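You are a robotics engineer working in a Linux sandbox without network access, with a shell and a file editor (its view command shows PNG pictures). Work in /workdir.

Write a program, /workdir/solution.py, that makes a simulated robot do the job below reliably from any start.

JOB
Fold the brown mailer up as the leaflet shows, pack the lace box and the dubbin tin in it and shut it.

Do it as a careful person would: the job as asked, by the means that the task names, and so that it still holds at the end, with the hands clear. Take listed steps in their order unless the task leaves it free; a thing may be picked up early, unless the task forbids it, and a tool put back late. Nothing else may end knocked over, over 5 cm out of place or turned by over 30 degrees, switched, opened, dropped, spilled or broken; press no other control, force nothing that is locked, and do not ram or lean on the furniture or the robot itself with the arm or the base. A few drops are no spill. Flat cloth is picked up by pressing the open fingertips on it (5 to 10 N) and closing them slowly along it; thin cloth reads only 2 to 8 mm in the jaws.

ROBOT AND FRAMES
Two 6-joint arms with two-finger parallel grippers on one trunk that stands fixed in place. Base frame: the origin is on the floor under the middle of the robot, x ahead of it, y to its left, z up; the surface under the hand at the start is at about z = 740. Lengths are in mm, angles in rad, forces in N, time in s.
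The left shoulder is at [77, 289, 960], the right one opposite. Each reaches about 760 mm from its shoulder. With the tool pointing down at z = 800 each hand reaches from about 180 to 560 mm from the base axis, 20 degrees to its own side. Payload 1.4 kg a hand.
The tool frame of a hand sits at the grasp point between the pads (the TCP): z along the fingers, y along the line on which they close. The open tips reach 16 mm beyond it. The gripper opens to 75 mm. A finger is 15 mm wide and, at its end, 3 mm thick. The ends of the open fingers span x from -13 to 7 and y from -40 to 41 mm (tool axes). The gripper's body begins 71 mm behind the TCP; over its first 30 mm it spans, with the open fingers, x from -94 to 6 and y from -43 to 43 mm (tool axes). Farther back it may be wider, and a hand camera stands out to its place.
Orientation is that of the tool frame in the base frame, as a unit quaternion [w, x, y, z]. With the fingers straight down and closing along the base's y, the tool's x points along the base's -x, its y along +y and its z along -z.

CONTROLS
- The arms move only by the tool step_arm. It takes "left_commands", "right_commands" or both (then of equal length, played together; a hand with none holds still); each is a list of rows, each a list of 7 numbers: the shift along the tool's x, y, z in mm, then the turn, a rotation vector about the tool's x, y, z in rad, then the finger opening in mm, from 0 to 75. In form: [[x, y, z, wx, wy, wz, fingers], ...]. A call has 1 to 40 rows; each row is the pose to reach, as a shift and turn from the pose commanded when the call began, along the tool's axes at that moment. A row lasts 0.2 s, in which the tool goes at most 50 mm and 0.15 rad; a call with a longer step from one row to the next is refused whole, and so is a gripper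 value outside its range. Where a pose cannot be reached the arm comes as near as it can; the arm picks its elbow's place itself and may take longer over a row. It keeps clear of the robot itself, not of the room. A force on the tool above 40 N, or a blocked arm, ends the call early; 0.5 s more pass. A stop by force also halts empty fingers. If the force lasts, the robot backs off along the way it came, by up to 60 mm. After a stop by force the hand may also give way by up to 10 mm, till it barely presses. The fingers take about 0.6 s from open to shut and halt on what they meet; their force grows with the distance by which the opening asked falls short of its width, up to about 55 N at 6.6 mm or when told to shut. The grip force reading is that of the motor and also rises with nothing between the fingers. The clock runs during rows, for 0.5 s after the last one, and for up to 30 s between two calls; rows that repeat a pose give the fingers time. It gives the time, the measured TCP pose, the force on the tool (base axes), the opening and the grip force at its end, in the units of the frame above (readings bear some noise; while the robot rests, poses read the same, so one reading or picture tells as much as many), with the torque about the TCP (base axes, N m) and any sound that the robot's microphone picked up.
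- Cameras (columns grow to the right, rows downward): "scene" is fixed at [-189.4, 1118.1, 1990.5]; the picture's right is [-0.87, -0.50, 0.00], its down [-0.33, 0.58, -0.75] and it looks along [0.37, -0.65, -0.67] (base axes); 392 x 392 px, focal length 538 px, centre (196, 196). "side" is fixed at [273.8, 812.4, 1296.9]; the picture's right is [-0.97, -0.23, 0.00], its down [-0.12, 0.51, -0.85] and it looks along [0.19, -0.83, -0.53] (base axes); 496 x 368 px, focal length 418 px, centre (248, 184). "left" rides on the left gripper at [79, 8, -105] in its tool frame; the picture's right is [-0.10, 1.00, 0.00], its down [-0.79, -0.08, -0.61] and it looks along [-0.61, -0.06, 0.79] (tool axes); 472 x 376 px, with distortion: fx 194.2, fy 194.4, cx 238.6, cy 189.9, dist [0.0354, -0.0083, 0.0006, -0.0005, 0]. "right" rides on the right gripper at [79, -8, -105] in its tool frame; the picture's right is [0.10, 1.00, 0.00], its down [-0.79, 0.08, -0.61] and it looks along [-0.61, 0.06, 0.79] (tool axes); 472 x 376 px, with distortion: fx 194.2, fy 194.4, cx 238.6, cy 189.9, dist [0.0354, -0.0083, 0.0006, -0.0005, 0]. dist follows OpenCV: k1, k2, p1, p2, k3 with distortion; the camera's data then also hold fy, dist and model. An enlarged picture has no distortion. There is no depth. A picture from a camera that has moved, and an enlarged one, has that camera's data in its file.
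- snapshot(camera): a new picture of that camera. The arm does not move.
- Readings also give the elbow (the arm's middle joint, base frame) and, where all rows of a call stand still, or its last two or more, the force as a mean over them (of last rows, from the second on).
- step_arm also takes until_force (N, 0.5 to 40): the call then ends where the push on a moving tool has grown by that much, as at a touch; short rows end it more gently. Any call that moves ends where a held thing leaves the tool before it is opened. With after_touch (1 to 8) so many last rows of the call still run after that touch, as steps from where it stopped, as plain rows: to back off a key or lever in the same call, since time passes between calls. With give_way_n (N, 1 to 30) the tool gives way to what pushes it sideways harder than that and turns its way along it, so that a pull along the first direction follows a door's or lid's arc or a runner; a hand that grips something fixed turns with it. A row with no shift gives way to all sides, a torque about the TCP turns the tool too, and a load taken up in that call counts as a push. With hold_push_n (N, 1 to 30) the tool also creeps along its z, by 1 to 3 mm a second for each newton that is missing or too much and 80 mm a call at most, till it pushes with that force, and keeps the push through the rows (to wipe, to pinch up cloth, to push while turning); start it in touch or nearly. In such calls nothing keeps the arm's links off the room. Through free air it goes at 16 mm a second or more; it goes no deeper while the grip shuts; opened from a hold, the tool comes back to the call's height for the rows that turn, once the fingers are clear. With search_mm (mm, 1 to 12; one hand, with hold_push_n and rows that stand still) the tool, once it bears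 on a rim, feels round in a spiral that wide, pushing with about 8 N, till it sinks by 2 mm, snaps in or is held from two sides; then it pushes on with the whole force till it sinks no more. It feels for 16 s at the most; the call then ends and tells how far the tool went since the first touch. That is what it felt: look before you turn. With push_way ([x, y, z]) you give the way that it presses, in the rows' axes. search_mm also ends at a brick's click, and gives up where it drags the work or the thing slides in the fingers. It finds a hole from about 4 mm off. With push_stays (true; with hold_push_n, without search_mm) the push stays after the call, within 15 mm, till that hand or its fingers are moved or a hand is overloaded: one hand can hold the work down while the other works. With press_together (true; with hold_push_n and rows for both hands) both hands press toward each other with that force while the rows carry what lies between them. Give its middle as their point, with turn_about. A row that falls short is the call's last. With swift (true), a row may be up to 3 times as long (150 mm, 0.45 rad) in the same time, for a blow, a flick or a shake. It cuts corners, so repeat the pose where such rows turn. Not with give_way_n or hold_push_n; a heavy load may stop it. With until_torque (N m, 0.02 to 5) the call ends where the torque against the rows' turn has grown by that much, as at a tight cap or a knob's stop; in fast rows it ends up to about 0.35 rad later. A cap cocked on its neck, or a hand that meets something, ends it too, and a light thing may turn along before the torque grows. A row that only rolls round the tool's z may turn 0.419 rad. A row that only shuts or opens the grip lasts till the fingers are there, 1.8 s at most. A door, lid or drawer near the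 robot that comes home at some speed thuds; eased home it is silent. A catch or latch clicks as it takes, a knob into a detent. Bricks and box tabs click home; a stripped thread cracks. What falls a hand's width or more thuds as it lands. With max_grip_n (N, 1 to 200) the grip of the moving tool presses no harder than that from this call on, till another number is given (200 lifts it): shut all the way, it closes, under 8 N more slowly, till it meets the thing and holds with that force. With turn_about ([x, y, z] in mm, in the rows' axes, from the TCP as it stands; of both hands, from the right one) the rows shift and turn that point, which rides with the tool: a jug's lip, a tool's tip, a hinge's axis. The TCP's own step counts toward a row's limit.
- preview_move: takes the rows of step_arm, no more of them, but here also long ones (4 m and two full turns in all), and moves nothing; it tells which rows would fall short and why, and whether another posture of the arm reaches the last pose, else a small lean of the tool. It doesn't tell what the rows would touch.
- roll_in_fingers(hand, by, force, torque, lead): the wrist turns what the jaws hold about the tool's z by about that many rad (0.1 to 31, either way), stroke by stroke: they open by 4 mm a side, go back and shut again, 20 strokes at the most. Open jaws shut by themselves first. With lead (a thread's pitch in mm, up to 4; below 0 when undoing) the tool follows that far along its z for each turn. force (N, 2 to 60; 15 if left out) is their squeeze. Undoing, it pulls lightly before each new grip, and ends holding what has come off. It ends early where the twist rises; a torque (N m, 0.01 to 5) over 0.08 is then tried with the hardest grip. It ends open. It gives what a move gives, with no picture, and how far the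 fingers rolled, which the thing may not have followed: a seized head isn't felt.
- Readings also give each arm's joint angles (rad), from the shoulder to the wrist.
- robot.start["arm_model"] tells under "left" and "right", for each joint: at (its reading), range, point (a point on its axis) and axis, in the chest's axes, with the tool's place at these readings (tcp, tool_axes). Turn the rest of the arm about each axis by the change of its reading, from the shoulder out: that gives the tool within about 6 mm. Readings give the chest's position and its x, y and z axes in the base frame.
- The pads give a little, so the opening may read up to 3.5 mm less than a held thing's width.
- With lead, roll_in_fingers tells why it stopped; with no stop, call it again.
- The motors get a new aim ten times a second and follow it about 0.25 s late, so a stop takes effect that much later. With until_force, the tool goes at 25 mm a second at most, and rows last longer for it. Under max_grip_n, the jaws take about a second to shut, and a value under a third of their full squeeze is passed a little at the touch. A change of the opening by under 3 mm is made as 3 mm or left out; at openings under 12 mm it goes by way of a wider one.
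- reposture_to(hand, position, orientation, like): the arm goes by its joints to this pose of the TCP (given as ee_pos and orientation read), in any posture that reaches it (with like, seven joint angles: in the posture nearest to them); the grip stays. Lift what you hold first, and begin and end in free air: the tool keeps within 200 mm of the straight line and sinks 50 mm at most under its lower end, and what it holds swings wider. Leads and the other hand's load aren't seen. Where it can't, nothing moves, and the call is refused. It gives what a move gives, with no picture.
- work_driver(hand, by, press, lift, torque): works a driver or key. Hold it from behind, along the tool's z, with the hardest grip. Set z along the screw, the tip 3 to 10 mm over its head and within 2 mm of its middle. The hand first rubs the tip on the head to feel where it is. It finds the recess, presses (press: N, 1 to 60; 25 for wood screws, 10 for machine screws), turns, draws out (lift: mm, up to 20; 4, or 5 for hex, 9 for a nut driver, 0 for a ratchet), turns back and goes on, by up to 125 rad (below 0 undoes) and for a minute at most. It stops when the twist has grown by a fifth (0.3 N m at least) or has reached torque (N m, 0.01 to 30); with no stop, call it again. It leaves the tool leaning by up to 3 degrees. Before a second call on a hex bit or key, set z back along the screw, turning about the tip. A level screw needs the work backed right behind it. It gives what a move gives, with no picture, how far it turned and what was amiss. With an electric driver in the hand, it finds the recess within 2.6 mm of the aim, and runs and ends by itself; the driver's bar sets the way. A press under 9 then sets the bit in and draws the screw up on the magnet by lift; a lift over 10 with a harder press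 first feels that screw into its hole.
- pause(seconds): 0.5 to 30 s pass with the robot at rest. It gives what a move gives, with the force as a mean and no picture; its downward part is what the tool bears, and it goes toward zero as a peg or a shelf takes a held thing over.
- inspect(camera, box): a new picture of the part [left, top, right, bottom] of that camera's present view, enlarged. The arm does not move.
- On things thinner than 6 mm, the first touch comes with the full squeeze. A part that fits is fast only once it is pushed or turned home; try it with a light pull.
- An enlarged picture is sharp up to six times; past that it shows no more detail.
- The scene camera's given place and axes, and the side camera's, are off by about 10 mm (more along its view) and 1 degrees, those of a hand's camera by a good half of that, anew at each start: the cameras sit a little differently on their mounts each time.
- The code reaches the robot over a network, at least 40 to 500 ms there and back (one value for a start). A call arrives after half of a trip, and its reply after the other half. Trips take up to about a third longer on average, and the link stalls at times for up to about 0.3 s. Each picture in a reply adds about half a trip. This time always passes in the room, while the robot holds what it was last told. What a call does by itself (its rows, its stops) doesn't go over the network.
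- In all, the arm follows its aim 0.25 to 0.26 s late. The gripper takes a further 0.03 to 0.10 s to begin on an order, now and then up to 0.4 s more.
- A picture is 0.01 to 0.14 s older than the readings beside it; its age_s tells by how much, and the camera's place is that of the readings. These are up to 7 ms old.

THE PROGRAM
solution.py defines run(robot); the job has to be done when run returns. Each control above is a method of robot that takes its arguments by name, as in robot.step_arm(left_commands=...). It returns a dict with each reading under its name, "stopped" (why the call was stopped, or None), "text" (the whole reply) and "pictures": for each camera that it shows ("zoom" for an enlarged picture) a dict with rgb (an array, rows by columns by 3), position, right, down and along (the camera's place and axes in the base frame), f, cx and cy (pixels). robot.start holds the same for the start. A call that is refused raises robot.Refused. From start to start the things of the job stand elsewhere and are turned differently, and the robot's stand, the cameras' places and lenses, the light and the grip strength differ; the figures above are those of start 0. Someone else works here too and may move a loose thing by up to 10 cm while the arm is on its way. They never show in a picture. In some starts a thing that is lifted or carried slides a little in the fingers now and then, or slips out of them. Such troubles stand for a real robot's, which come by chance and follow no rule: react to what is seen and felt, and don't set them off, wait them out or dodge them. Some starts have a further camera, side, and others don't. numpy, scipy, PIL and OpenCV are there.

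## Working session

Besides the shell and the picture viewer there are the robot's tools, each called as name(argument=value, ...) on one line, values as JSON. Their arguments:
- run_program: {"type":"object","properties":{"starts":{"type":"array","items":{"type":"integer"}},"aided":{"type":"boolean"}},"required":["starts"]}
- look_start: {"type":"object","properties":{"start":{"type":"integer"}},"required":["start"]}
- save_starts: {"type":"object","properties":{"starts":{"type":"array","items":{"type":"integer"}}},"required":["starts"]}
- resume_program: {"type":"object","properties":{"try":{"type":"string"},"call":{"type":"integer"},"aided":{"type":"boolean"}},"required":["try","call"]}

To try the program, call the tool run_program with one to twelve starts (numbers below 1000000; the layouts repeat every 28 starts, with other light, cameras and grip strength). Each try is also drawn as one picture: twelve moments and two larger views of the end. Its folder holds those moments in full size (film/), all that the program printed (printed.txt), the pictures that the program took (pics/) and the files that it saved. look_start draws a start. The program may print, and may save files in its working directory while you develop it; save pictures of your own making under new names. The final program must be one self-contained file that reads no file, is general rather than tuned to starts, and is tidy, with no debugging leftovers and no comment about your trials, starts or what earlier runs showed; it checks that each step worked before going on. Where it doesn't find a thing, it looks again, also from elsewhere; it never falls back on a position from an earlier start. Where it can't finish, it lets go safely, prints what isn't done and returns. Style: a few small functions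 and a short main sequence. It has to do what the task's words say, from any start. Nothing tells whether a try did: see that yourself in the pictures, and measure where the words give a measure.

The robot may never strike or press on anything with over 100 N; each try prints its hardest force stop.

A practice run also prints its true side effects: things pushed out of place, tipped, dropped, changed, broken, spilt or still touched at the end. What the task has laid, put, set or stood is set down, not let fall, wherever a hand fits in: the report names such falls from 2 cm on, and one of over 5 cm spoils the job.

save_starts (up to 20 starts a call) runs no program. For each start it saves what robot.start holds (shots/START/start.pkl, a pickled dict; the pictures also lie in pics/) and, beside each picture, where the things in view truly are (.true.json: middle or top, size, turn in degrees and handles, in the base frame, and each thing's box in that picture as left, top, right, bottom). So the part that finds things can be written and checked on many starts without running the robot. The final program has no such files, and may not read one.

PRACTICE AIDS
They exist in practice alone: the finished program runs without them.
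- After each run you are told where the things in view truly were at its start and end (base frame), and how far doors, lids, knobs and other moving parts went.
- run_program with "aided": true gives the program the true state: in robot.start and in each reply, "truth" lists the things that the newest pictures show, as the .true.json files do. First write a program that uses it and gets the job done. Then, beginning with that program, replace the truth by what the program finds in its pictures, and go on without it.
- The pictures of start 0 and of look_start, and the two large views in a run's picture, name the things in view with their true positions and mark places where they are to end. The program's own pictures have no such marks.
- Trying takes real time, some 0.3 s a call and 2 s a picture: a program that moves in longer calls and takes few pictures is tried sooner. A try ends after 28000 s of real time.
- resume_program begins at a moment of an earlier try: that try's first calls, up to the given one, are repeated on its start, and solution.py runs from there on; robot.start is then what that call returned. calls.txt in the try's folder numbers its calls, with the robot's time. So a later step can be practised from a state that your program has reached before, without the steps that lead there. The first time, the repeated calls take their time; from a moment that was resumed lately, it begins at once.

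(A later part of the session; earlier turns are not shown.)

```bash
cd /workdir && cat src/d_card.py src/e_see.py && sed -n 1,80p src/a_geom.py
```

```text
# ---------------------------------------------------------------- the mailer's panels

def panels():
    """Each panel's parent, a point of its crease, its way outward and its outline, all on the flat blank."""
    def whole(half):
        return half + [(-x, y) for x, y in half[::-1]]

    out = {'floor': (None, (0, 0), (0, 1), whole([(98, -59), (98, 59)])),
           'front': ('floor', (0, -59), (0, -1), whole([(10.5, -121.7), (95, -121.7), (95, -59)])),
           'back': ('floor', (0, 59), (0, 1), whole([(95, 59), (95, 122)])),
           'lid': ('back', (0, 122), (0, 1), whole([(87.5, 122), (87.5, 236.4)])),
           'tuck': ('lid', (0, 236.4), (0, 1), whole([(82, 236.4), (82, 275), (76, 289), (63, 293.5)]))}
    ear = [(95, 62), (146, 62), (150, 66), (150, 103.5), (125, 118), (95, 120)]
    for h, s in SIDE.items():
        for name, parent, shape in (
                ('outer', 'floor', [(98.3, -60.3), (161.3, -60.3), (161.3, 60.3), (98.3, 60.3)]),
                ('top', h + ' outer', [(161.3, -56.8), (168.1, -56.8), (168.1, 56.8), (161.3, 56.8)]),
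                ('inner', h + ' top', [(168.1, -56.5), (229, -53.8), (229, 53.8), (168.1, 56.5)]),
                ('front ear', 'front', [(x, -y) for x, y in ear[::-1]]), ('back ear', 'back', ear),
                ('wing', 'lid', [(87.3, 123), (101, 128.5), (113, 137.5), (128, 153.5), (141, 173), (141, 212), (87.3, 229)])):
            out[f'{h} {name}'] = (parent, (-s * shape[0][0], 0), (-s, 0), [(-s * x, y) for x, y in shape])
    return out


PANELS = panels()


def folded(name, angles):
    """The move that takes a panel from the flat blank to its place at these crease angles."""
    parent, point, way, _ = PANELS[name]
    if parent is None:
        return np.eye(4)
    crease = pose((*point, -CARD / 2))
    turn = rot(np.radians(angles.get(name, 0.)) * np.array([way[1], -way[0], 0]))
    return folded(parent, angles) @ crease @ pose(R=turn) @ inv(crease)


# ---------------------------------------------------------------- seeing the part-folded mailer

def counterclockwise(polygon):
    P = np.array(polygon, float)
    return P if cv2.contourArea(P.astype(np.float32), True) > 0 else P[::-1]


RIMS = {name: rim(counterclockwise(panel[3])) for name, panel in PANELS.items()}
CORNERS = {name: np.array([(x, y, z) for x, y in panel[3] for z in (0, -CARD)]) for name, panel in PANELS.items()}


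def cardness(c):
    """1 for the pixels that show card, -1 for the table and the light background, 0 for the rest, such as the hands."""
    if 'card' not in c:
        hue, red, _ = shades(c)
        c['card'] = (hue > .02).astype(np.float32) - ((hue < -.05) | (hue < .012) & (red > 95))
    return c['card']


def covered(c, X, angles):
    """The pixels that the mailer would cover, X being its frame as seen from the camera."""
    mask = np.zeros(c['rgb'].shape[:2], np.uint8)
    for name in PANELS:
        P = apply(X @ folded(name, angles), np.vstack([CORNERS[name], RIMS[name][0][::6]]))
        P = P[P[:, 2] > 15]
        if len(P) > 2:
            cv2.fillConvexPoly(mask, cv2.convexHull((pixels(c, P) * 8).astype(np.int32)), 1, shift=3)
    return mask


def silhouette(c, X, angles, reach, near):
    """For each panel, the rim points that stand against the table, and where the picture shows them."""
    mask, out = covered(c, X, angles), {}
    tint = cv2.GaussianBlur(c['rgb'][..., 0].astype(np.float32) - c['rgb'][..., 1], (0, 0), .7)
    for name, (P, N) in RIMS.items():
        Y, along = X @ folded(name, angles), np.cross([0, 0, 1], N)
        u, n, _, _ = across(c, Y, P, along, N, reach)
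        P = P - np.outer(((pixels(c, apply(Y, P - [0, 0, CARD])) - u) * n).sum(1) > 0, [0, 0, CARD])
        u, n, s, lines = across(c, Y, P, along, N, reach)
        card, t = sample(cardness(c), lines), sample(tint, lines)
        offset, height = peak(np.where((card[:, 4:-12] > .5) & (card[:, 13:-3] < -.5), t[:, 7:-9] - t[:, 9:-7], 0), s)
        ok = (height > 4) & (apply(Y, P)[:, 2] > 40) & (norm(apply(Y, P), axis=1) < near) & (sample(mask.astype(np.float32), u + 2.5 * n) < .5)
        if ok.any():
            out[name] = P[ok], (u + n * offset[:, None])[ok], n[ok]
    return out


def likeness(views, M, angles):
    """Card that the model covers, less twice the background that it covers; also the background's share."""
    seen = np.concatenate([cardness(c)[covered(c, inv(E) @ M, angles) > 0] for c, E in views])
    card, ground = (seen > 0).sum(), (seen < 0).sum()
    return card - 2 * ground, (ground + 1) / (card + ground + 1)


def best_angle(views, M, angles, name, span):
    """The angle within the span of its supposed one at which this panel best matches the views."""
    guess = angles.get(name, 0)
    return max(guess + np.linspace(-span, span, 21), key=lambda a: likeness(views, M, {**angles, name: a})[0] - abs(a - guess))


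def relocate(views, M, angles):
    """The place around M at which the mailer best matches the views."""
    x, moves = np.array([*M[:2, 3], heading(M)]), np.vstack([np.zeros(3), np.diag([1, 1, .4]), -np.diag([1, 1, .4])])
    for step in np.repeat([40, 20, 10, 5], 4):
        x = max(x + step * moves, key=lambda x: likeness(views, on_table(x), angles)[0])
    return on_table(x)


def fit_mailer(views, M, angles, doubt, near=600):
    """Refines the mailer's place and the crease angles named in doubt (name: degrees) from views (picture, camera)."""
    angles, names = dict(angles), list(doubt)
    for name in [name for name in names if doubt[name] > 10] * 2:
        angles[name] = best_angle(views, M, angles, name, 2 * doubt[name])
    x0 = np.r_[M[:2, 3], heading(M), [angles.get(name, 0) for name in names]]
    x, spread = x0, np.r_[10, 10, 5, [doubt[name] for name in names]]

    def misses(x, edges, scale):
        now = {**angles, **dict(zip(names, x[3:]))}
        off = [edge_misses(c, inv(E) @ on_table(x) @ folded(name, now), e) for (c, E), own in zip(views, edges) for name, e in own.items()]
        return np.concatenate([(x - x0) / spread] + [np.sign(r) * scale * np.sqrt(np.log1p((r / scale) ** 2)) for r in off])

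    for reach in (16, 10, 6, 4, 3):
        edges = [silhouette(c, inv(E) @ on_table(x), {**angles, **dict(zip(names, x[3:]))}, reach, near) for c, E in views]
        fit = least_squares(misses, x, args=(edges, max(1, reach / 4)), bounds=(x0 - 3 * spread, x0 + 3 * spread), ftol=1e-3)
        x = fit.x
    return on_table(x), {**angles, **dict(zip(names, x[3:]))}


CELL = 4.
GRID = np.stack(np.meshgrid(np.arange(80., 880, CELL), np.arange(-660., 760, CELL), indexing='ij'), -1)


def from_above(c, E, image, z=TABLE):
    """An image of this picture laid out on the grid of the table; zero where it doesn't show."""
    P = apply(inv(E), np.dstack([GRID, np.full(GRID.shape[:2], z)]))
    return np.nan_to_num(sample(image.astype(np.float32), pixels(c, P))) * (P[..., 2] > 40)


def search_blank(views, turns=range(-180, 180, 4)):
    """The place at which the flat blank's shape best matches the views, and the share of it that agrees."""
    seen = np.clip(sum(from_above(c, E, 1. * (shades(c)[0] > .02) - (shades(c)[0] < -.05)) for c, E in views), -1, 1)
    seen, best = cv2.copyMakeBorder(seen.astype(np.float32), 82, 82, 82, 82, cv2.BORDER_CONSTANT), (0, None)
    for turn in turns:
        shape = np.zeros((165, 165), np.uint8)
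        cv2.fillPoly(shape, [np.int32((OUTLINE @ rz(turn)[:2, :2].T / CELL + 82)[:, ::-1] * 8)], 1, shift=3)
        shape = 2. * shape - cv2.dilate(shape, np.ones((13, 13)))
        score = cv2.matchTemplate(seen, shape.astype(np.float32), cv2.TM_CCORR) / abs(shape).sum()
        if score.max() > best[0]:
            best = score.max(), on_table([*GRID.reshape(-1, 2)[score.argmax()], turn])
    return best[1], best[0]


def free_stretch(views):
    """The x of the table's near edge and of the white leaflet's foot."""
    teal = sum(from_above(c, E, shades(c)[0] < -.06) for c, E in views)
    white = sum(from_above(c, E, (c['rgb'].min(2) > 125) & (abs(shades(c)[2]) < .03)) for c, E in views)
    middle = abs(GRID[..., 1]) < 300
    leaflet = ((white > teal + .5) & middle & (GRID[..., 0] > 520)).sum(1) > 6
    return GRID[((teal > .5) & middle).sum(1) > 25, 0, 0].min(initial=300), GRID[leaflet, 0, 0].min(initial=800)


# ---------------------------------------------------------------- seeing the things to pack

def prism(outline, height):
    return np.array([(x, y, z) for x, y in outline for z in (0, height)], float)


LACE_BOX = dict(name='lace box', hand='right', width=40, squeeze=10, turns=(0, 180), tint=(-1, -.17), waits=(360, -455),
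                way=[28], room=((-27, -52), (82, 58)), corners=prism([(x, y) for x in (-47.5, 47.5) for y in (-20, 20)], 17))
TIN = dict(name='dubbin tin', hand='left', width=52, squeeze=18, turns=range(0, 360, 30), tint=(.03, 1), waits=(380, 455),
           way=[57, 46], room=((-82, -52), (82, 58)), corners=prism([(26 * np.cos(a), 26 * np.sin(a)) for a in np.radians(range(0, 360, 15))], 18))


def on_plane(c, E, u, z):
    """Where the rays through these pixels meet the level z."""
    K = np.array([[c['f'], 0, c['cx'] - .5], [0, c.get('fy', c['f']), c['cy'] - .5], [0, 0, 1]])
    flat = cv2.undistortPoints(u[:, None].astype(float), K, np.array(c.get('dist', np.zeros(5)), float))[:, 0]
    rays = np.c_[flat, np.ones(len(u))] @ E[:3, :3].T
    return E[:3, 3] + rays * ((z - E[2, 3]) / np.minimum(rays[:, 2], -.05))[:, None]


def fit_item(c, E, item, blob, z):
    """The pose in which the item's outline fits this blob of pixels, and the share of that outline's area that the blob fills."""
    def outline(x):
        u = pixels(c, apply(inv(E) @ pose((*x[:2], z), rz(x[2])), item['corners']))
        return u[cv2.convexHull(u.astype(np.float32), returnPoints=False)[:, 0]]

    def misses(x):
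        a = outline(x)
        d = np.roll(a, -1, 0) - a
        out = np.c_[d[:, 1], -d[:, 0]] / (norm(d, axis=1)[:, None] + 1e-9)
        return np.r_[((edge[:, None] - a) * out).sum(2).max(1) + .5, (x - first) / 30]

    hue, _, blue = (sample(m, blob + 4 * (blob - blob.mean(0)) / (norm(blob - blob.mean(0), axis=1)[:, None] + 1e-9)) for m in shades(c))
    edge = blob[(hue < -.06) | (blue < -.06) & (blue > -.17)]
    (x, y), sides, turn = cv2.minAreaRect(on_plane(c, E, blob, z + 9)[:, :2].astype(np.float32))
    first = np.array([x, y, turn + 90 * (sides[0] < sides[1])])
    fit = least_squares(misses, first, loss='cauchy', max_nfev=30)
    share = cv2.contourArea(cv2.convexHull(blob.astype(np.float32))) / (cv2.contourArea(outline(fit.x).astype(np.float32)) + 1)
    sound = len(edge) > len(blob) / 3 and np.median(abs(fit.fun)) < 3 and share < 1.4
    return pose((*fit.x[:2], z), rz(0 if item is TIN else fit.x[2])), share * sound


def see_item(c, E, item, z=TABLE, least=.5):
    """The item's pose, if the picture shows enough of it; z is the level of its foot."""
    blue = shades(c)[2]
    mask = cv2.medianBlur(np.uint8((blue > item['tint'][0]) & (blue < item['tint'][1])), 3)
    blobs = cv2.findContours(cv2.morphologyEx(mask, cv2.MORPH_CLOSE, np.ones((5, 5))), cv2.RETR_EXTERNAL, cv2.CHAIN_APPROX_NONE)[0]
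    fits = [fit_item(c, E, item, blob[:, 0] * 1., z) for blob in sorted(blobs, key=len)[-6:] if len(blob) > 30]
    fits = [(X, share) for X, share in fits if share > least and 100 < X[0, 3] < 800 and abs(X[1, 3]) < 740]
    return max(fits, key=lambda fit: fit[1])[0] if fits else None


import re
from contextlib import contextmanager, suppress
from functools import partial

import cv2
import numpy as np
from scipy.ndimage import map_coordinates
from scipy.optimize import least_squares
from scipy.spatial.transform import Rotation

inv, norm = np.linalg.inv, np.linalg.norm


class Failed(Exception):
    """A step that could not be completed."""


def tries(count, complaint):
    """Counts the tries of a step, which leaves the loop once it has worked."""
    yield from range(count)
    raise Failed(complaint)


# ---------------------------------------------------------------- poses

def pose(p=(0, 0, 0), R=np.eye(3)):
    T = np.eye(4)
    T[:3, :3], T[:3, 3] = R, p
    return T


def rot(v):
    return cv2.Rodrigues(np.array(v, float))[0]


def rotvec(R):
    return Rotation.from_matrix(R).as_rotvec()


def rx(deg):
    return rot([np.radians(deg), 0, 0])


def ry(deg):
    return rot([0, np.radians(deg), 0])


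def rz(deg):
    return rot([0, 0, np.radians(deg)])


def apply(T, P):
    return np.asarray(P, float) @ T[:3, :3].T + T[:3, 3]


def twist(x):
    """A small displacement: three shifts in mm and three turns in degrees."""
    return pose(x[:3], rot(np.radians(x[3:6])))


def untwist(T):
    return np.r_[T[:3, 3], np.degrees(rotvec(T[:3, :3]))]


def between(A, B, t):
    return pose(A[:3, 3] + t * (B[:3, 3] - A[:3, 3]), A[:3, :3] @ rot(t * rotvec(A[:3, :3].T @ B[:3, :3])))


def above(T, up):
    return pose((0, 0, up)) @ T


def heading(T):
    return np.degrees(np.arctan2(T[1, 0], T[0, 0]))


def wrap(deg):
    return (deg + 180) % 360 - 180
```

```bash
cd /workdir && for r in runs/07[16]_start*; do echo -n "$r: "; grep -E '^inside' $r/out.txt | head -1 | grep -oE 'lac[^d]*|\bl=-?[0-9]+|llw=[0-9]+' | tr '\n' ' '; grep -E '^wing off' $r/out.txt | head -1 | grep -oE 'llw=[0-9]+' | tr '\n' ' '; grep -A12 '== crease_lid' $r/out.txt | grep -c STOP; done; sed -n 95,218p src/b_arm.py
```

```text
runs/071_start10: lac[372.0, -32.0, 751.0],89.0,t0 inM[21.9  7.4  8. ]  l=-30 llw=92 llw=93 0
runs/071_start11: lac[389.0, -31.0, 751.0],89.0,t0 inM[23.9  7.4  8. ]  l=-31 llw=87 llw=90 1
runs/071_start12: lac[388.0, -34.0, 751.0],91.0,t0 inM[22.1  6.6  8. ]  l=-30 llw=92 llw=94 0
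runs/071_start13: lac[382.0, -22.0, 751.0],-92.0,t0 inM[22.7  7.8  8. ]  l=-30 llw=92 llw=94 0
runs/071_start14: 0
runs/071_start18: lac[380.0, -23.0, 751.0],88.0,t0 inM[21.7  7.8  8. ]  l=-32 llw=92 llw=94 0
runs/071_start19: lac[389.0, -40.0, 751.0],-92.0,t0 inM[22.9  7.4  8. ]  l=-31 llw=91 llw=94 0
runs/071_start20: lac[388.0, -30.0, 751.0],91.0,t0 inM[22.3  8.2  8. ]  l=-32 llw=91 llw=93 0
runs/071_start23: lac[396.0, -16.0, 751.0],-91.0,t0 inM[22. 10.  8.]  l=-32 llw=89 llw=94 0
runs/071_start4: lac[382.0, -26.0, 751.0],-89.0,t0 inM[24.3  7.2  8. ]  l=-30 llw=92 llw=93 0
runs/071_start6: lac[377.0, -30.0, 751.0],-90.0,t0 inM[23.  7.  8.]  l=-29 llw=91 llw=93 0
runs/071_start7: lac[372.0, -11.0, 751.0],-91.0,t0 inM[28.  1.  8.]  l=-28 llw=93 llw=93 0
runs/076_start25: lac[390.0, -17.0, 751.0],90.0,t0 inM[21.  8.  8.]  l=-29 llw=91 llw=94 0
runs/076_start28: lac[377.0, -29.0, 751.0],84.0,t0 inM[24.   0.8  8. ]  l=-30 llw=93 llw=93 0
runs/076_start29: lac[376.0, -26.0, 751.0],92.0,t0 inM[27.1  0.6  8. ]  l=-28 llw=94 llw=93 0
runs/076_start30: lac[389.0, -18.0, 751.0],89.0,t0 inM[20.9  7.4  8. ]  l=-30 llw=92 llw=93 0
runs/076_start31: lac[387.0, -19.0, 751.0],88.0,t0 inM[21.9  8.4  8. ]  l=-30 llw=90 llw=93 0
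runs/076_start33: lac[399.0, -19.0, 751.0],91.0,t0 inM[22.1  7.6  8. ]  l=-31 llw=84 llw=89 1
runs/076_start38: lac[370.0, -32.0, 751.0],88.0,t0 inM[19.7  7.7  8. ]  l=-32 llw=91 llw=94 0
runs/076_start42: lac[387.0, -36.0, 751.0],-91.0,t0 inM[24.  6.  8.]  l=-30 llw=91 llw=93 0
runs/076_start43: lac[387.0, -33.0, 751.0],-91.0,t0 inM[20.9  8.4  8. ]  l=-31 llw=90 llw=93 0
runs/076_start44: lac[375.0, -45.0, 751.0],-90.0,t0 inM[27.1  3.5  8. ]  l=-28 llw=93 llw=93 0
runs/076_start45: lac[393.0, -25.0, 751.0],-90.0,t0 inM[22.1  6.6  8. ]  l=-31 llw=89 1
runs/076_start50: lac[396.0, -34.0, 751.0],-90.0,t0 inM[26.1  4.5  8. ]  l=-30 llw=91 llw=94 0
        for tip in sorted(range(-12, 13), key=abs):
            q, margin = self.solve(pose(T[:3, 3], ry(tip) @ T[:3, :3]))
            if margin > 0:
                if tip: print('   tipped', tip, np.round(T[:3, 3]))  #dev
                return links(self.s, q)[-1]
        print('unreachable', np.round(T[:3, 3]), np.round(q * 10, 1))  #dev
        raise Failed(f'the {self.name} hand cannot reach its work')

    def ease(self, T):
        """The margin of the joints at T; negative also where the hand would meet the robot's platform."""
        q, margin = self.solve(T)
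        P = apply(links(self.s, q)[-1] @ TIP, HULL)
        return -1 if ((P[:, 0] < 160) & (P[:, 2] < 880)).any() else margin

    def torques(self, q, force, point=(0, 0, 0)):
        L = links(self.s, q)
        tip = apply(L[-1] @ TIP, point)
        return np.array([L[j][:3, :3] @ axis @ np.cross(tip - L[j][:3, 3], force) for j, axis in enumerate(joint_axes(self.s))]) / 1000

    def pressing(self, T, force, point=(0, 0, 0)):
        """The pose to ask for so that the soft arm, with its fingertips at T, presses with this force at a point of them."""
        q = self.solve(T)[0]
        return self.true(q + SOFTNESS * self.torques(q, force, point))

    def target(self):
        return self.true(solve_joints(self.s, self.command)[0])

    def swing(self, A, B):
        """A path from A to B that is straight in the joints."""
        a, b = self.solve(A)[0], self.solve(B)[0]
        return [self.true(a + (b - a) * t) for t in np.linspace(0, 1, int(abs(a - b).max() / .1) + 2)[1:-1]] + [B]


def spaced(A, path, step, turn):
    out = []
    for B in path:
        n = int(max(norm(B[:3, 3] - A[:3, 3]) / step, norm(rotvec(A[:3, :3].T @ B[:3, :3])) / turn) - 1e-6) + 1
        out += [between(A, B, (k + 1) / n) for k in range(n)]
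        A = B
    return out


class Rig:
    """Both arms, moved by the true poses of their fingertips."""

    def __init__(self, robot):
        self.robot, self.reply, self.clicks = robot, robot.start, 0
        self.arms = {h: Arm(h, robot.start) for h in SIDE}
        self.gains = {camera: balance(picture) for camera, picture in robot.start['pictures'].items()}

    def at(self, h):
        arm, q = self.arms[h], self.arms[h].joints(self.reply)
        return arm.true(q + FLEX * arm.torques(q, self.force(h)))

    def gap(self, h):
        return self.reply[h + '_finger_gap']

    def force(self, h):
        return np.array(self.reply[h + '_contact_force'])

    def move(self, paths, gaps=None, step=30, turn=.12, rest=0, **options):
        """Plays paths (hand: pose or list of poses) together; returns why the robot stopped, if it did."""
        rows = {}
        for h in {**paths, **(gaps or {})}:
            arm, path = self.arms[h], paths.get(h)
            arm.gap = (gaps or {}).get(h, arm.gap)
            path = [] if path is None else spaced(arm.target(), path if isinstance(path, list) else [path], step, turn)
            rows[h] = spaced(arm.command, map(arm.aim, path), 49.5, .149) or [arm.command]
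        n = max(map(len, rows.values())) + rest
        return self.follow({h: (r + r[-1:] * n)[:n] for h, r in rows.items()}, options)

    def follow(self, rows, options, again=2):
        """A stop slackens a hand that is holding still; it presses anew, and the rows go on if the stop was its own."""
        idle = {h: arm.command for h, arm in self.arms.items() if h not in rows}
        stop, rest = self.play({h: r[:40] for h, r in rows.items()}, options), {h: r[40:] for h, r in rows.items()}
        if self.reply['stopped'] and idle:
            self.play({h: [between(self.arms[h].command, T, t) for t in (.3, .6, .8, .95)] for h, T in idle.items()}, {})
            cause = re.search(r'row (\d+) \((left|right)', stop)
            if again and cause and cause[2] in idle:
                rest = {h: spaced(self.arms[h].command, r[min(int(cause[1]), len(r)) - 1:], 45, .14) for h, r in rows.items()}
                return self.follow(rest, options, again - 1)
        return stop or (self.follow(rest, options, again) if any(rest.values()) else None)

    def play(self, rows, options):
        commands = {}
        for h, path in rows.items():
            steps = [inv(self.arms[h].command) @ T for T in path]
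            commands[h + '_commands'] = [np.r_[T[:3, 3], rotvec(T[:3, :3]), self.arms[h].gap].tolist() for T in steps]
        self.reply = self.robot.step_arm(**commands, **options)
        self.clicks += str(self.reply.get('heard')).count('click')
        short = {key.split()[0]: text for key, text in self.reply.items() if 'out of reach' in key}
        last = min([int(re.search(r'\d+', text)[0]) for text in short.values()], default=0)
        for h, arm in self.arms.items():
            if self.reply['stopped']:
                arm.command, arm.adrift = arm.read(self.reply), False
            elif h in short:
                arm.command, arm.adrift = arm.aim(arm.pressing(self.at(h), -self.force(h))), True
            elif h in rows:
                arm.command = rows[h][last - 1]
        return self.reply['stopped'] or short

    def resettle(self, h):
        """After a row that fell short, the commanded pose is known only roughly; this sets it anew."""
        arm = self.arms[h]
        x, y, z, w = Rotation.from_matrix(arm.command[:3, :3]).as_quat()
        with suppress(self.robot.Refused):
            self.reply, arm.adrift = self.robot.reposture_to(hand=h, position=arm.command[:3, 3].tolist(), orientation=[w, x, y, z]), False

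    def look(self, camera):
        """A new picture; that of a hand's camera carries the arm's joint readings."""
        picture = dict(self.robot.snapshot(camera=camera)['pictures'][camera])
        picture['rgb'] = (picture['rgb'] * self.gains[camera]).astype(np.float32)
        if camera in SIDE:
            picture.update(hand=camera, joints=self.arms[camera].joints(self.reply))
        return picture

    def eye(self, picture, e=None):
        """Where the camera of this picture really was."""
        if 'hand' not in picture:
            return camera_pose(picture)
        arm = self.arms[picture['hand']]
        return arm.true(picture['joints'], e) @ arm.mount(e)
```

```bash
cd /workdir && ls runs/076_start33 runs/076_start33/pics | head -30; ls runs/076_start33/pics | wc -l; ls runs/076_start33/pics | tail -30; cat src/g_fold.py | sed -n 1,217p
```

```text
runs/076_start33:
calls.txt
film
film.png
log.pkl
out.txt
pics
printed.txt
solution.py

runs/076_start33/pics:
000_left.json
000_left.png
000_right.json
000_right.png
000_scene.json
000_scene.png
000_side.json
000_side.png
002_left.json
002_left.png
003_right.json
003_right.png
007_left.json
007_left.png
009_left.json
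009_left.png
012_left.json
012_left.png
014_left.json
248
873_left.json
873_left.png
874_right.json
874_right.png
876_left.json
876_left.png
878_left.json
878_left.png
885_left.json
885_left.png
887_left.json
887_left.png
901_left.json
901_left.png
904_left.json
904_left.png
905_right.json
905_right.png
969_left.json
969_left.png
970_right.json
970_right.png
972_left.json
972_left.png
973_right.json
973_right.png
975_left.json
975_left.png
976_right.json
976_right.png
# ---------------------------------------------------------------- folding

AXIS = -CARD / 2


def sweep(bench, h, arc, hinge=59, y=0, tilt=(53,), step=12, rest=0):
    """Leads the shut fingertips round a crease; the arc lists radius, angle and the crease's moment in N mm."""
    path = []
    for r, angle, moment in arc:
        p, up = polar((hinge, AXIS), r, angle, np.interp(angle, [0, 30, 100, 140], [0, 4.5, 4.5, 1]), y)
        path.append(bench.spot(h, p, tilt, up * moment / r))
    bench.move({h: path}, step=step, rest=rest)


def overfold(bench, h, first, y):
    """Folds a wall far past upright, so that it springs back to about upright; tells whether the wall was felt."""
    sweep(bench, h, [(51, angle, 260) for angle in np.linspace(first, 130, 8)], y=y)
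    for k in range(16):
        sweep(bench, h, [(52, min(136 + 3.5 * k, 160), 300 + 70 * k)], y=y, step=3)
        x, _, z = bench.where(h)
        if np.degrees(np.arctan2(z - AXIS, x - 59)) > 152.5 or norm(bench.push(h)) > 32:
            break
    felt = norm(bench.push(h)) > 5
    bench.robot.pause(seconds=8)
    note(bench, f'overfold {k}', h)  #dev
    sweep(bench, h, [(49, angle, 0) for angle in (150, 125, 100, 80, 65)], y=y, step=20)
    bench.move({h: [bench.spot(h, (170, y, 35), (50,)), bench.spot(h, (230, y, 60), (40,)), bench.spot(h, (240, y, 120), (30,))]})
    return felt


def crease_ends(bench, lid, front):
    """Lifts the front wall and the tuck off the table; lid and front are the hands on those sides."""
    bench.travel({front: bench.spot(front, (200, -30, 130), (15,))})
    bench.hold(lid, (30, -20), (40,), 26, brace=6)
    raise_flap(bench, front, 'front', 59, 121.7, -30)
    bench.rise({lid: 80})
    bench.travel({lid: bench.spot(lid, (300, -30, 130), (15,))})
    bench.hold(front, (-152, -10), (48,), 26, 70, 6)
    raise_flap(bench, lid, 'tuck', 236.4, 293.5, 0)
    bench.rise({front: 80})


def fold_back(bench, h):
    """The fingertips go under the tuck and raise lid and back wall as one; then they fold the wall alone,
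    while the holding hand turns the lid back and out of the way."""
    o, tilt = OTHER[h], (14,)
    bench.hold(o, (28, 0), tilt, 20, 70)
    bench.travel({h: bench.spot(h, (305, 0, 40), (53,))}, {h: 0})
    bench.move({h: bench.spot(h, (303, 0, -2), (53,))}, step=12)
    sweep(bench, h, [(224, 0, 0), (218, 8, 0), (210, 15, 100), (200, 25, 200), (192, 35, 260)] +
          [(187, angle, 260) for angle in np.linspace(47, 108, 6)], rest=12)
    log(bench, 'pass 1', h)  #dev
    sweep(bench, h, [(190, angle, 0) for angle in (90, 72, 55, 40)], step=25)
    bench.move({h: [bench.spot(h, p, (53,)) for p in ((220, 0, 90), (170, 0, 20), (115, 0, 16))]}, step=20)
    log(bench, 'under', h)  #dev
    felt = overfold(bench, h, 40, 0)
    bench.move({o: [bench.spot(o, p, tilt) for p in ((28, 0, 3), (35, 0, 50), (160, 0, 110))]})
    return felt


def fold_front(bench, h):
    """The other hand comes over the lid and pins the floor; this one folds the front wall."""
    o, tilt = OTHER[h], (0, np.interp(bench.M[0, 3], (325, 360), (8, 20)))
    bench.travel({o: bench.spot(o, (240, -20, 250), (0, 30)), h: bench.spot(h, (220, -25, 110), (45,))})
    bench.move({o: [bench.spot(o, (10, -20, 250), (0, 30)), bench.spot(o, (10, -10, 60), tilt)]})
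    bench.hold(o, (26, -10), tilt, 20, 30)
    log(bench, 'held', o)  #dev
    bench.travel({h: bench.spot(h, (140, -25, 45), (53,))}, {h: 0})
    bench.move({h: [bench.spot(h, p, (53,)) for p in ((132, -25, -2), (112, -25, -1))]}, step=12)
    felt = overfold(bench, h, 22, -25)
    bench.move({o: [bench.spot(o, p, tilt) for p in ((26, -10, 3), (10, -10, 40), (0, -10, 110))]})
    return felt


def square_up(bench):
    """Takes the front wall between the fingers and brings the mailer to the middle, with its lid away from the robot."""
    def grip(y, z):
        return bench.M @ hand(h, (30, y, z), np.interp(bench.M[0, 3], (330, 365), (2, 15)), 0, 90)

    goal = on_table([376, 0, -90])
    for _ in tries(4, 'the mailer could not be set square in front of the robot'):
        if (abs(untwist(inv(goal) @ bench.M))[[0, 1, 5]] < [20, 11, 3.5]).all():
            return
        h, o = bench.lid_hand, OTHER[bench.lid_hand]
        bench.travel({h: grip(-70, 100), o: bench.spot(o, (300, -30, 160), (20,))}, {h: 45})
        bench.move({h: [grip(-70, 50), grip(-61, 38)]}, step=15, rest=1)
        bench.move({}, {h: 0}, rest=6, max_grip_n=25)
        log(bench, 'pinched', h)  #dev
        held = inv(bench.M) @ bench.arms[h].target()
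        bench.move({h: [above(between(bench.M, goal, t), 1) @ held for t in np.linspace(.1, 1, 10)]}, turn=.1, rest=2)
        bench.M = goal
        bench.move({}, {h: 45}, rest=2, max_grip_n=200)
        bench.rise({h: 80})
        bench.survey({'back': 6, 'lid': 6, 'front': 6} if 'left outer' not in bench.angles else {'lid': 6})


@contextmanager
def pinned(bench, h, p=(20, -6), lean=18, brace=6):
    """One hand pins the floor meanwhile; its body also keeps the lid from coming forward."""
    square_up(bench)
    bench.hold(h, p, (lean, 15), 23, 130, brace)
    yield
    x, y, _ = bench.where(h)
    bench.move({h: [bench.spot(h, p, (10, 15)) for p in ((x, y, 3), (x, -15, 40), (x, -30, 135), (x, -50, 170), (200, -40, 170))]})


EAR_WAY = [(175, 114, 25), (126, 111, 14), (138, 82, 11), (138, 60, 11), (130, 42, 16), (118, 30, 21), (102, 24, 23), (84, 24, 20), (68, 28, 18), (57, 36, 18)]
EAR_TILTS = {-1: [(50, 0, 90)] + [(50, 12, 90)] * 5 + [(50, 5, 90), (48, -3, 86), (46, -9, 80), (45, -12, 78)],
             1: [(54, 6, 35)] * 6 + [(54, 10, 45), (52, 13, 62), (50, 16, 82), (50, 17, 95)]}


def fold_ears(bench, h):
    """One fingertip leads each ear round its crease and far past square, so that it springs back to about square.
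    It pushes low and rises as it goes, which keeps the ear from rubbing on the side flap."""
    for s, tilts in EAR_TILTS.items():
        way = [bench.spot(h, (x, s * y, z), tilt, (0, s * (x < 60), 0)) for (x, y, z), tilt in zip(EAR_WAY, tilts)]
        bench.travel({h: bench.spot(h, (190, s * 104, 70), tilts[0])}, {h: 0})
        bench.move({h: way[:5]}, step=12)
        log(bench, f'{s} ear half', h)  #dev
        bench.move({h: way[5:]}, step=12, rest=20)
        note(bench, f'{s} ear', h)  #dev
        bench.move({h: [bench.spot(h, (x, s * y, z), tilts[-2]) for x, y, z in ((76, 29, 25), (104, 30, 45), (130, 25, 85), (180, 10, 120))]}, step=15)
        log(bench, f'{s} ear off', h)  #dev


def square_walls(bench, h):
    """Nudges the front wall and, by a wing of the lid, the back wall until their ears stand on the floor."""
    for way, tilt in (([(170, -90, 110), (72, -88, 48), (72, -59, 46), (72, -88, 48), (170, -90, 110)], (50, 12, 90)),
                      ([(190, 150, 115), (122, 155, 92), (122, 122, 116), (122, 100, 122), (122, 135, 122), (190, 135, 135)], (50, 15, 0))):
        bench.travel({h: bench.spot(h, way[0], tilt)}, {h: 0})
        bench.move({h: [bench.spot(h, p, tilt) for p in way[1:-2]]}, step=12)
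        log(bench, 'nudge', h)  #dev
        bench.move({h: [bench.spot(h, p, tilt) for p in way[-2:]]}, step=12)
        note(bench, 'nudged', h)  #dev


def straddle(bench, h, stages):
    """Leads the inner fingertip through places (x, z, lean, gap, push down) by a side wall, making up for the arm's softness."""
    lag = np.zeros(3)
    for x, z, lean, gap, down in stages:
        goal = np.array([x, -10, z])
        for _ in range(3):
            bench.move({h: bench.spot(h, goal + lag, (lean, 20), (0, 0, -down), -gap / 2)}, {h: gap}, step=8, turn=.08)
            miss = goal - bench.where(h, -bench.gap(h) / 2)
            if norm(miss[::2]) < 2 or norm(bench.push(h)) > 12:
                break
            lag = np.clip(lag + .7 * miss, -12, 12)
        log(bench, f'jaw {x} {z} lag{lag}', h, -gap / 2)  #dev
        if norm(bench.push(h)) > 20:
            return False
    return True


def raise_side(bench, h):
    """The fingertips go under the flat side flap and stand it up against the ears; the jaws open round its top.
    They push just beyond the narrow top strip, or the last crease would take the whole roll."""
    tilt = (50, 20)
    bench.travel({h: bench.spot(h, (250, -10, 45), tilt)}, {h: 0})
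    bench.move({h: bench.spot(h, (242, -10, -2), tilt)}, step=12)
    sweep(bench, h, [(108, angle, 100) for angle in (1, 12, 25, 40)] + [(96, 52, 100), (84, 62, 100)], 98.3, -10, tilt)
    bench.move({h: bench.spot(h, (130, -10, 75), (44, 20), pad=-20)}, {h: 40}, step=12)
    note(bench, 'side up', h, -20)  #dev
    straddle(bench, h, ((112, 77, 40, 40, 0), (98, 77, 40, 40, 0), (89, 76, 40, 40, 2)))


def catch_side(bench, h):
    """The open jaws go round a side flap that is curled already: one finger stands it up, the other comes over its top."""
    way = [bench.spot(h, (x, -10, z), (52, 20), pad=37.5) for x, z in ((205, 50), (195, 2), (148, 2), (140, 20), (124, 36), (106, 44))]
    bench.travel({h: way[0]}, {h: 75})
    bench.move({h: way[1:]}, step=10)
    bench.move({h: bench.spot(h, (84, -10, 76), (55, 18), pad=-18)}, {h: 36}, step=5, rest=3)


def roll_side(bench, h):
    """Rolls the inner wall over the ears with the open jaws and seats it; tells whether the jaws met it."""
    clicks = bench.clicks + 2
    rolled = straddle(bench, h, ((82, 72, 40, 40, 4), (77, 65, 40, 40, 5), (73, 58, 40, 40, 4), (71, 51, 37, 37, 4),
                                 (71, 43, 28, 34, 4), (73, 34, 15, 30, 3), (72, 26, 6, 33, 1), (70, 19, 0, 36, 0)))
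    seated = rolled and seat_tabs(bench, h, clicks)
    bench.rise({h: 70})
    if seated:
        press_home(bench, h, clicks)
    bench.move({h: bench.spot(h, (200, -10, 130), (30, 12))})
    return seated or not rolled


def seat_tabs(bench, h, clicks):
    """Pinches the rolled wall upright, then eases the grip while pushing down, so that the pads stroke its tabs into their slots."""
    def bear(newtons, grip):
        bench.move({h: bench.spot(h, (95, -10, 21), (0, 20), (0, 0, -newtons))}, step=3, rest=3, max_grip_n=grip)
        log(bench, f'grip {grip} {newtons:.0f}', h)  #dev

    bench.move({h: [bench.spot(h, (95, -10, z), (0, 20)) for z in (19, 22)]}, {h: 0}, step=3, rest=6)
    log(bench, 'pinched', h)  #dev
    met, down = bench.gap(h) > 5, 22
    for newtons, grips in ((26, (26, 19)), (33, (34, 28, 22, 16))):
        if met and bench.clicks < clicks:
            bear(down, 200)
            down += np.clip(newtons + bench.push(h)[2], 0, 12)
            for grip in grips:
                if bench.clicks < clicks:
                    bear(down, grip)
    bench.move({h: bench.spot(h, bench.where(h), (0, 20))}, step=5)
    bench.move({}, {h: 30}, rest=3, max_grip_n=200)
    return met


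def press_home(bench, h, clicks):
    """Presses on the rolled wall's top until it is level and so many clicks have been heard."""
    tilt = (50, 12)
    bench.move({h: bench.spot(h, (76, 0, 82), tilt)}, {h: 0})
    for n in (0, 10, 20, 25, 29, 33, 37):
        bench.move({h: bench.spot(h, (76, 0, 61), tilt, (n / 5, 0, -n))}, step=3, rest=1)
        log(bench, f'press {n}', h)  #dev
        if -bench.push(h)[2] > (15 if bench.clicks >= clicks else 28):
            break
    bench.move({h: [bench.spot(h, p, tilt) for p in ((76, 0, 64), (76, 0, 80), (150, 0, 120))]}, step=12)
```

```bash
cd /workdir && for r in runs/07[16]_start*; do grep -A1 '^STOP' $r/out.txt | grep -v '^--' | cut -c1-110 | paste - - | sed -E "s/stopped in //; s/the commanded pose.*\t/ -> /; s/^/${r#runs\/} /" | cut -c1-200; done
```

```text
071_start11 STOP 468 row 6 (left hand): the force on the tool passed its limit at 40 N (the readings are from a	overfold 6 #478 [ 12.6 -28.   18.7] F [ -7.6  -0.7 -10.3] g0 M[328.0, 66.0, 741.0],-179.
071_start11 STOP 682 row 4 (left hand): the held thing left the tool;  -> pinched #683 [ 55.5  86.8 111.7] F [-0.2 -0.4 -0.4] g15 M[384.0, -4.0, 741.0],-92.0,t0 bw=91 fw=89 l=-28 lbe=9
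071_start13 STOP 47 row 11 (right hand): the held thing left the tool;  -> pick [ 412.1 -332.9] (array([ 413.4, -331.6]), 178) lac[409.0, -336.0, 748.0],177.0,t0 inM[439.7  64.3   5. ] 
071_start13 STOP 59 row 7 (right hand): the held thing left the tool;  -> pick [ 377.2 -417.6] (array([ 374.5, -417.7]), 179) lac[371.0, -419.0, 748.0],178.0,t0 inM[526.2  35.2   5. ] 
071_start18 STOP 621 row 3 (right hand): the held thing left the tool;  -> turned #622 [-32.5  -8.9  99.6] F [-0.6 -0.1 -0.2] g45 M[373.0, -4.0, 741.0],-92.0,t0 bw=91 fw=89 l=62 lbe=90 
071_start19 STOP 328 row 3 (left hand): the force on the tool passed its limit at 40 N (the readings are from a	pinched #330 [ 94.6 -11.6  20. ] F [-1.   2.   3.5] g8 M[379.0, -17.0, 741.0],-91.0,t0 b
071_start19 STOP 404 row 3 (right hand): the force on the tool passed its limit at 40 N (the readings are from 	pinched #406 [94.4 -8.9 19.9] F [ 1.8 -1.   4. ] g8 M[379.0, -17.0, 741.0],-91.0,t0 bw=8
071_start20 STOP 692 row 3 (right hand): the held thing left the tool;  -> turned #693 [-33.1  -8.3 100.2] F [-0.1 -0.6 -1.1] g45 M[379.0, -11.0, 741.0],-88.0,t0 bw=91 fw=89 l=62 lbe=90
071_start4 STOP 599 row 3 (right hand): the held thing left the tool;  -> turned #600 [-34.3  -7.6 100.5] F [ 0.6 -1.7 -1.5] g44 M[375.0, -6.0, 741.0],-88.0,t0 bw=91 fw=89 l=61 lbe=90 
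071_start7 STOP 396 row 3 (right hand): the force on the tool passed its limit at 40 N (the readings are from 	pinched #398 [92.2 -8.7 18.8] F [ 1.  -1.6  4.5] g8 M[368.0, 20.0, 741.0],-89.0,t0 bw=87 
076_start25 STOP 610 row 3 (right hand): the held thing left the tool;  -> turned #611 [-32.3 -11.7  89.3] F [ 0.3  0.3 -0.8] g45 M[382.0, 1.0, 741.0],-90.0,t0 bw=91 fw=90 l=70 lbe=90 l
076_start28 STOP 510 row 2 (right hand): the force on the tool passed its limit at 40 N (the readings are from 	pinched #512 [ 93.2 -10.2  18.3] F [ 1.7 -0.9  7.8] g8 M[374.0, -3.0, 741.0],-92.0,t0 bw
076_start28 STOP 697 row 1 (right hand): the held thing left the tool;  -> lead lag[2.2 2.6 2.5] #699 [-33.5 -12.8 113.4] F [-0.1  0.7 -1.2] g41 M[377.0, -9.0, 741.0],-91.0,t0 bw=91 fw=
076_start29 STOP 321 row 3 (right hand): the force on the tool passed its limit at 40 N (the readings are from 	side up #323 [132.4  -8.3  67.8] F [-1.5  0.1 -0.4] g40 M[369.0, 1.0, 741.0],-88.0,t0 bw
076_start30 STOP 624 row 1 (right hand): the held thing left the tool;  -> lead lag[-3.3 -4.3 -5.2] #626 [-35.4 -23.3  87.7] F [ 2.8  0.3 -2.2] g44 M[383.0, -2.0, 741.0],-91.0,t0 bw=91 
076_start33 STOP 611 row 4 (left hand): the force on the tool passed its limit at 40 N (the readings are from a	pinched #613 [94.6 -9.6 20.8] F [ 0.9 -1.1 -0.7] g8 M[391.0, 0.0, 741.0],-89.0,t0 bw=86 
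076_start33 STOP 723 row 5 (left hand): the held thing left the tool;  -> pinched #724 [ 56.7  83.9 112.4] F [ 0.8 -0.5  0.1] g15 M[391.0, 2.0, 741.0],-89.0,t0 bw=91 fw=89 l=-29 lbe=90
076_start33 STOP 902 row 9 (right hand): the held thing left the tool;  -> off #903 [-15.3 -59.5 108.5] F [ 0.5 -0.8 -0.2] g70 M[317.0, -16.0, 741.0],-94.0,t0 bw=91 fw=90 l=16 lbe=90 lf
076_start43 STOP 601 row 4 (right hand): the held thing left the tool;  -> turned #602 [-33.9 -11.1  88.3] F [ 0.1  0.1 -0.9] g44 M[379.0, -15.0, 741.0],-91.0,t0 bw=91 fw=90 l=71 lbe=90
076_start44 STOP 317 row 3 (right hand): the force on the tool passed its limit at 40 N (the readings are from 	side up #319 [132.8  -8.   68. ] F [-0.9 -0.2  0.9] g40 M[367.0, -22.0, 741.0],-91.0,t0 
076_start45 STOP 78 row 19 (right hand): the force on the tool passed its limit at 41 N (the readings are from 	   blank 0.84 [380. -36.] -48.00000000000001
076_start45 STOP 479 row 9 (left hand): the held thing left the tool;  -> pinched #480 [ 56.2  83.7 112.2] F [0.5 1.2 0.4] g15 M[386.0, -3.0, 741.0],-90.0,t0 bw=89 fw=89 l=-26 liw=85 l
```

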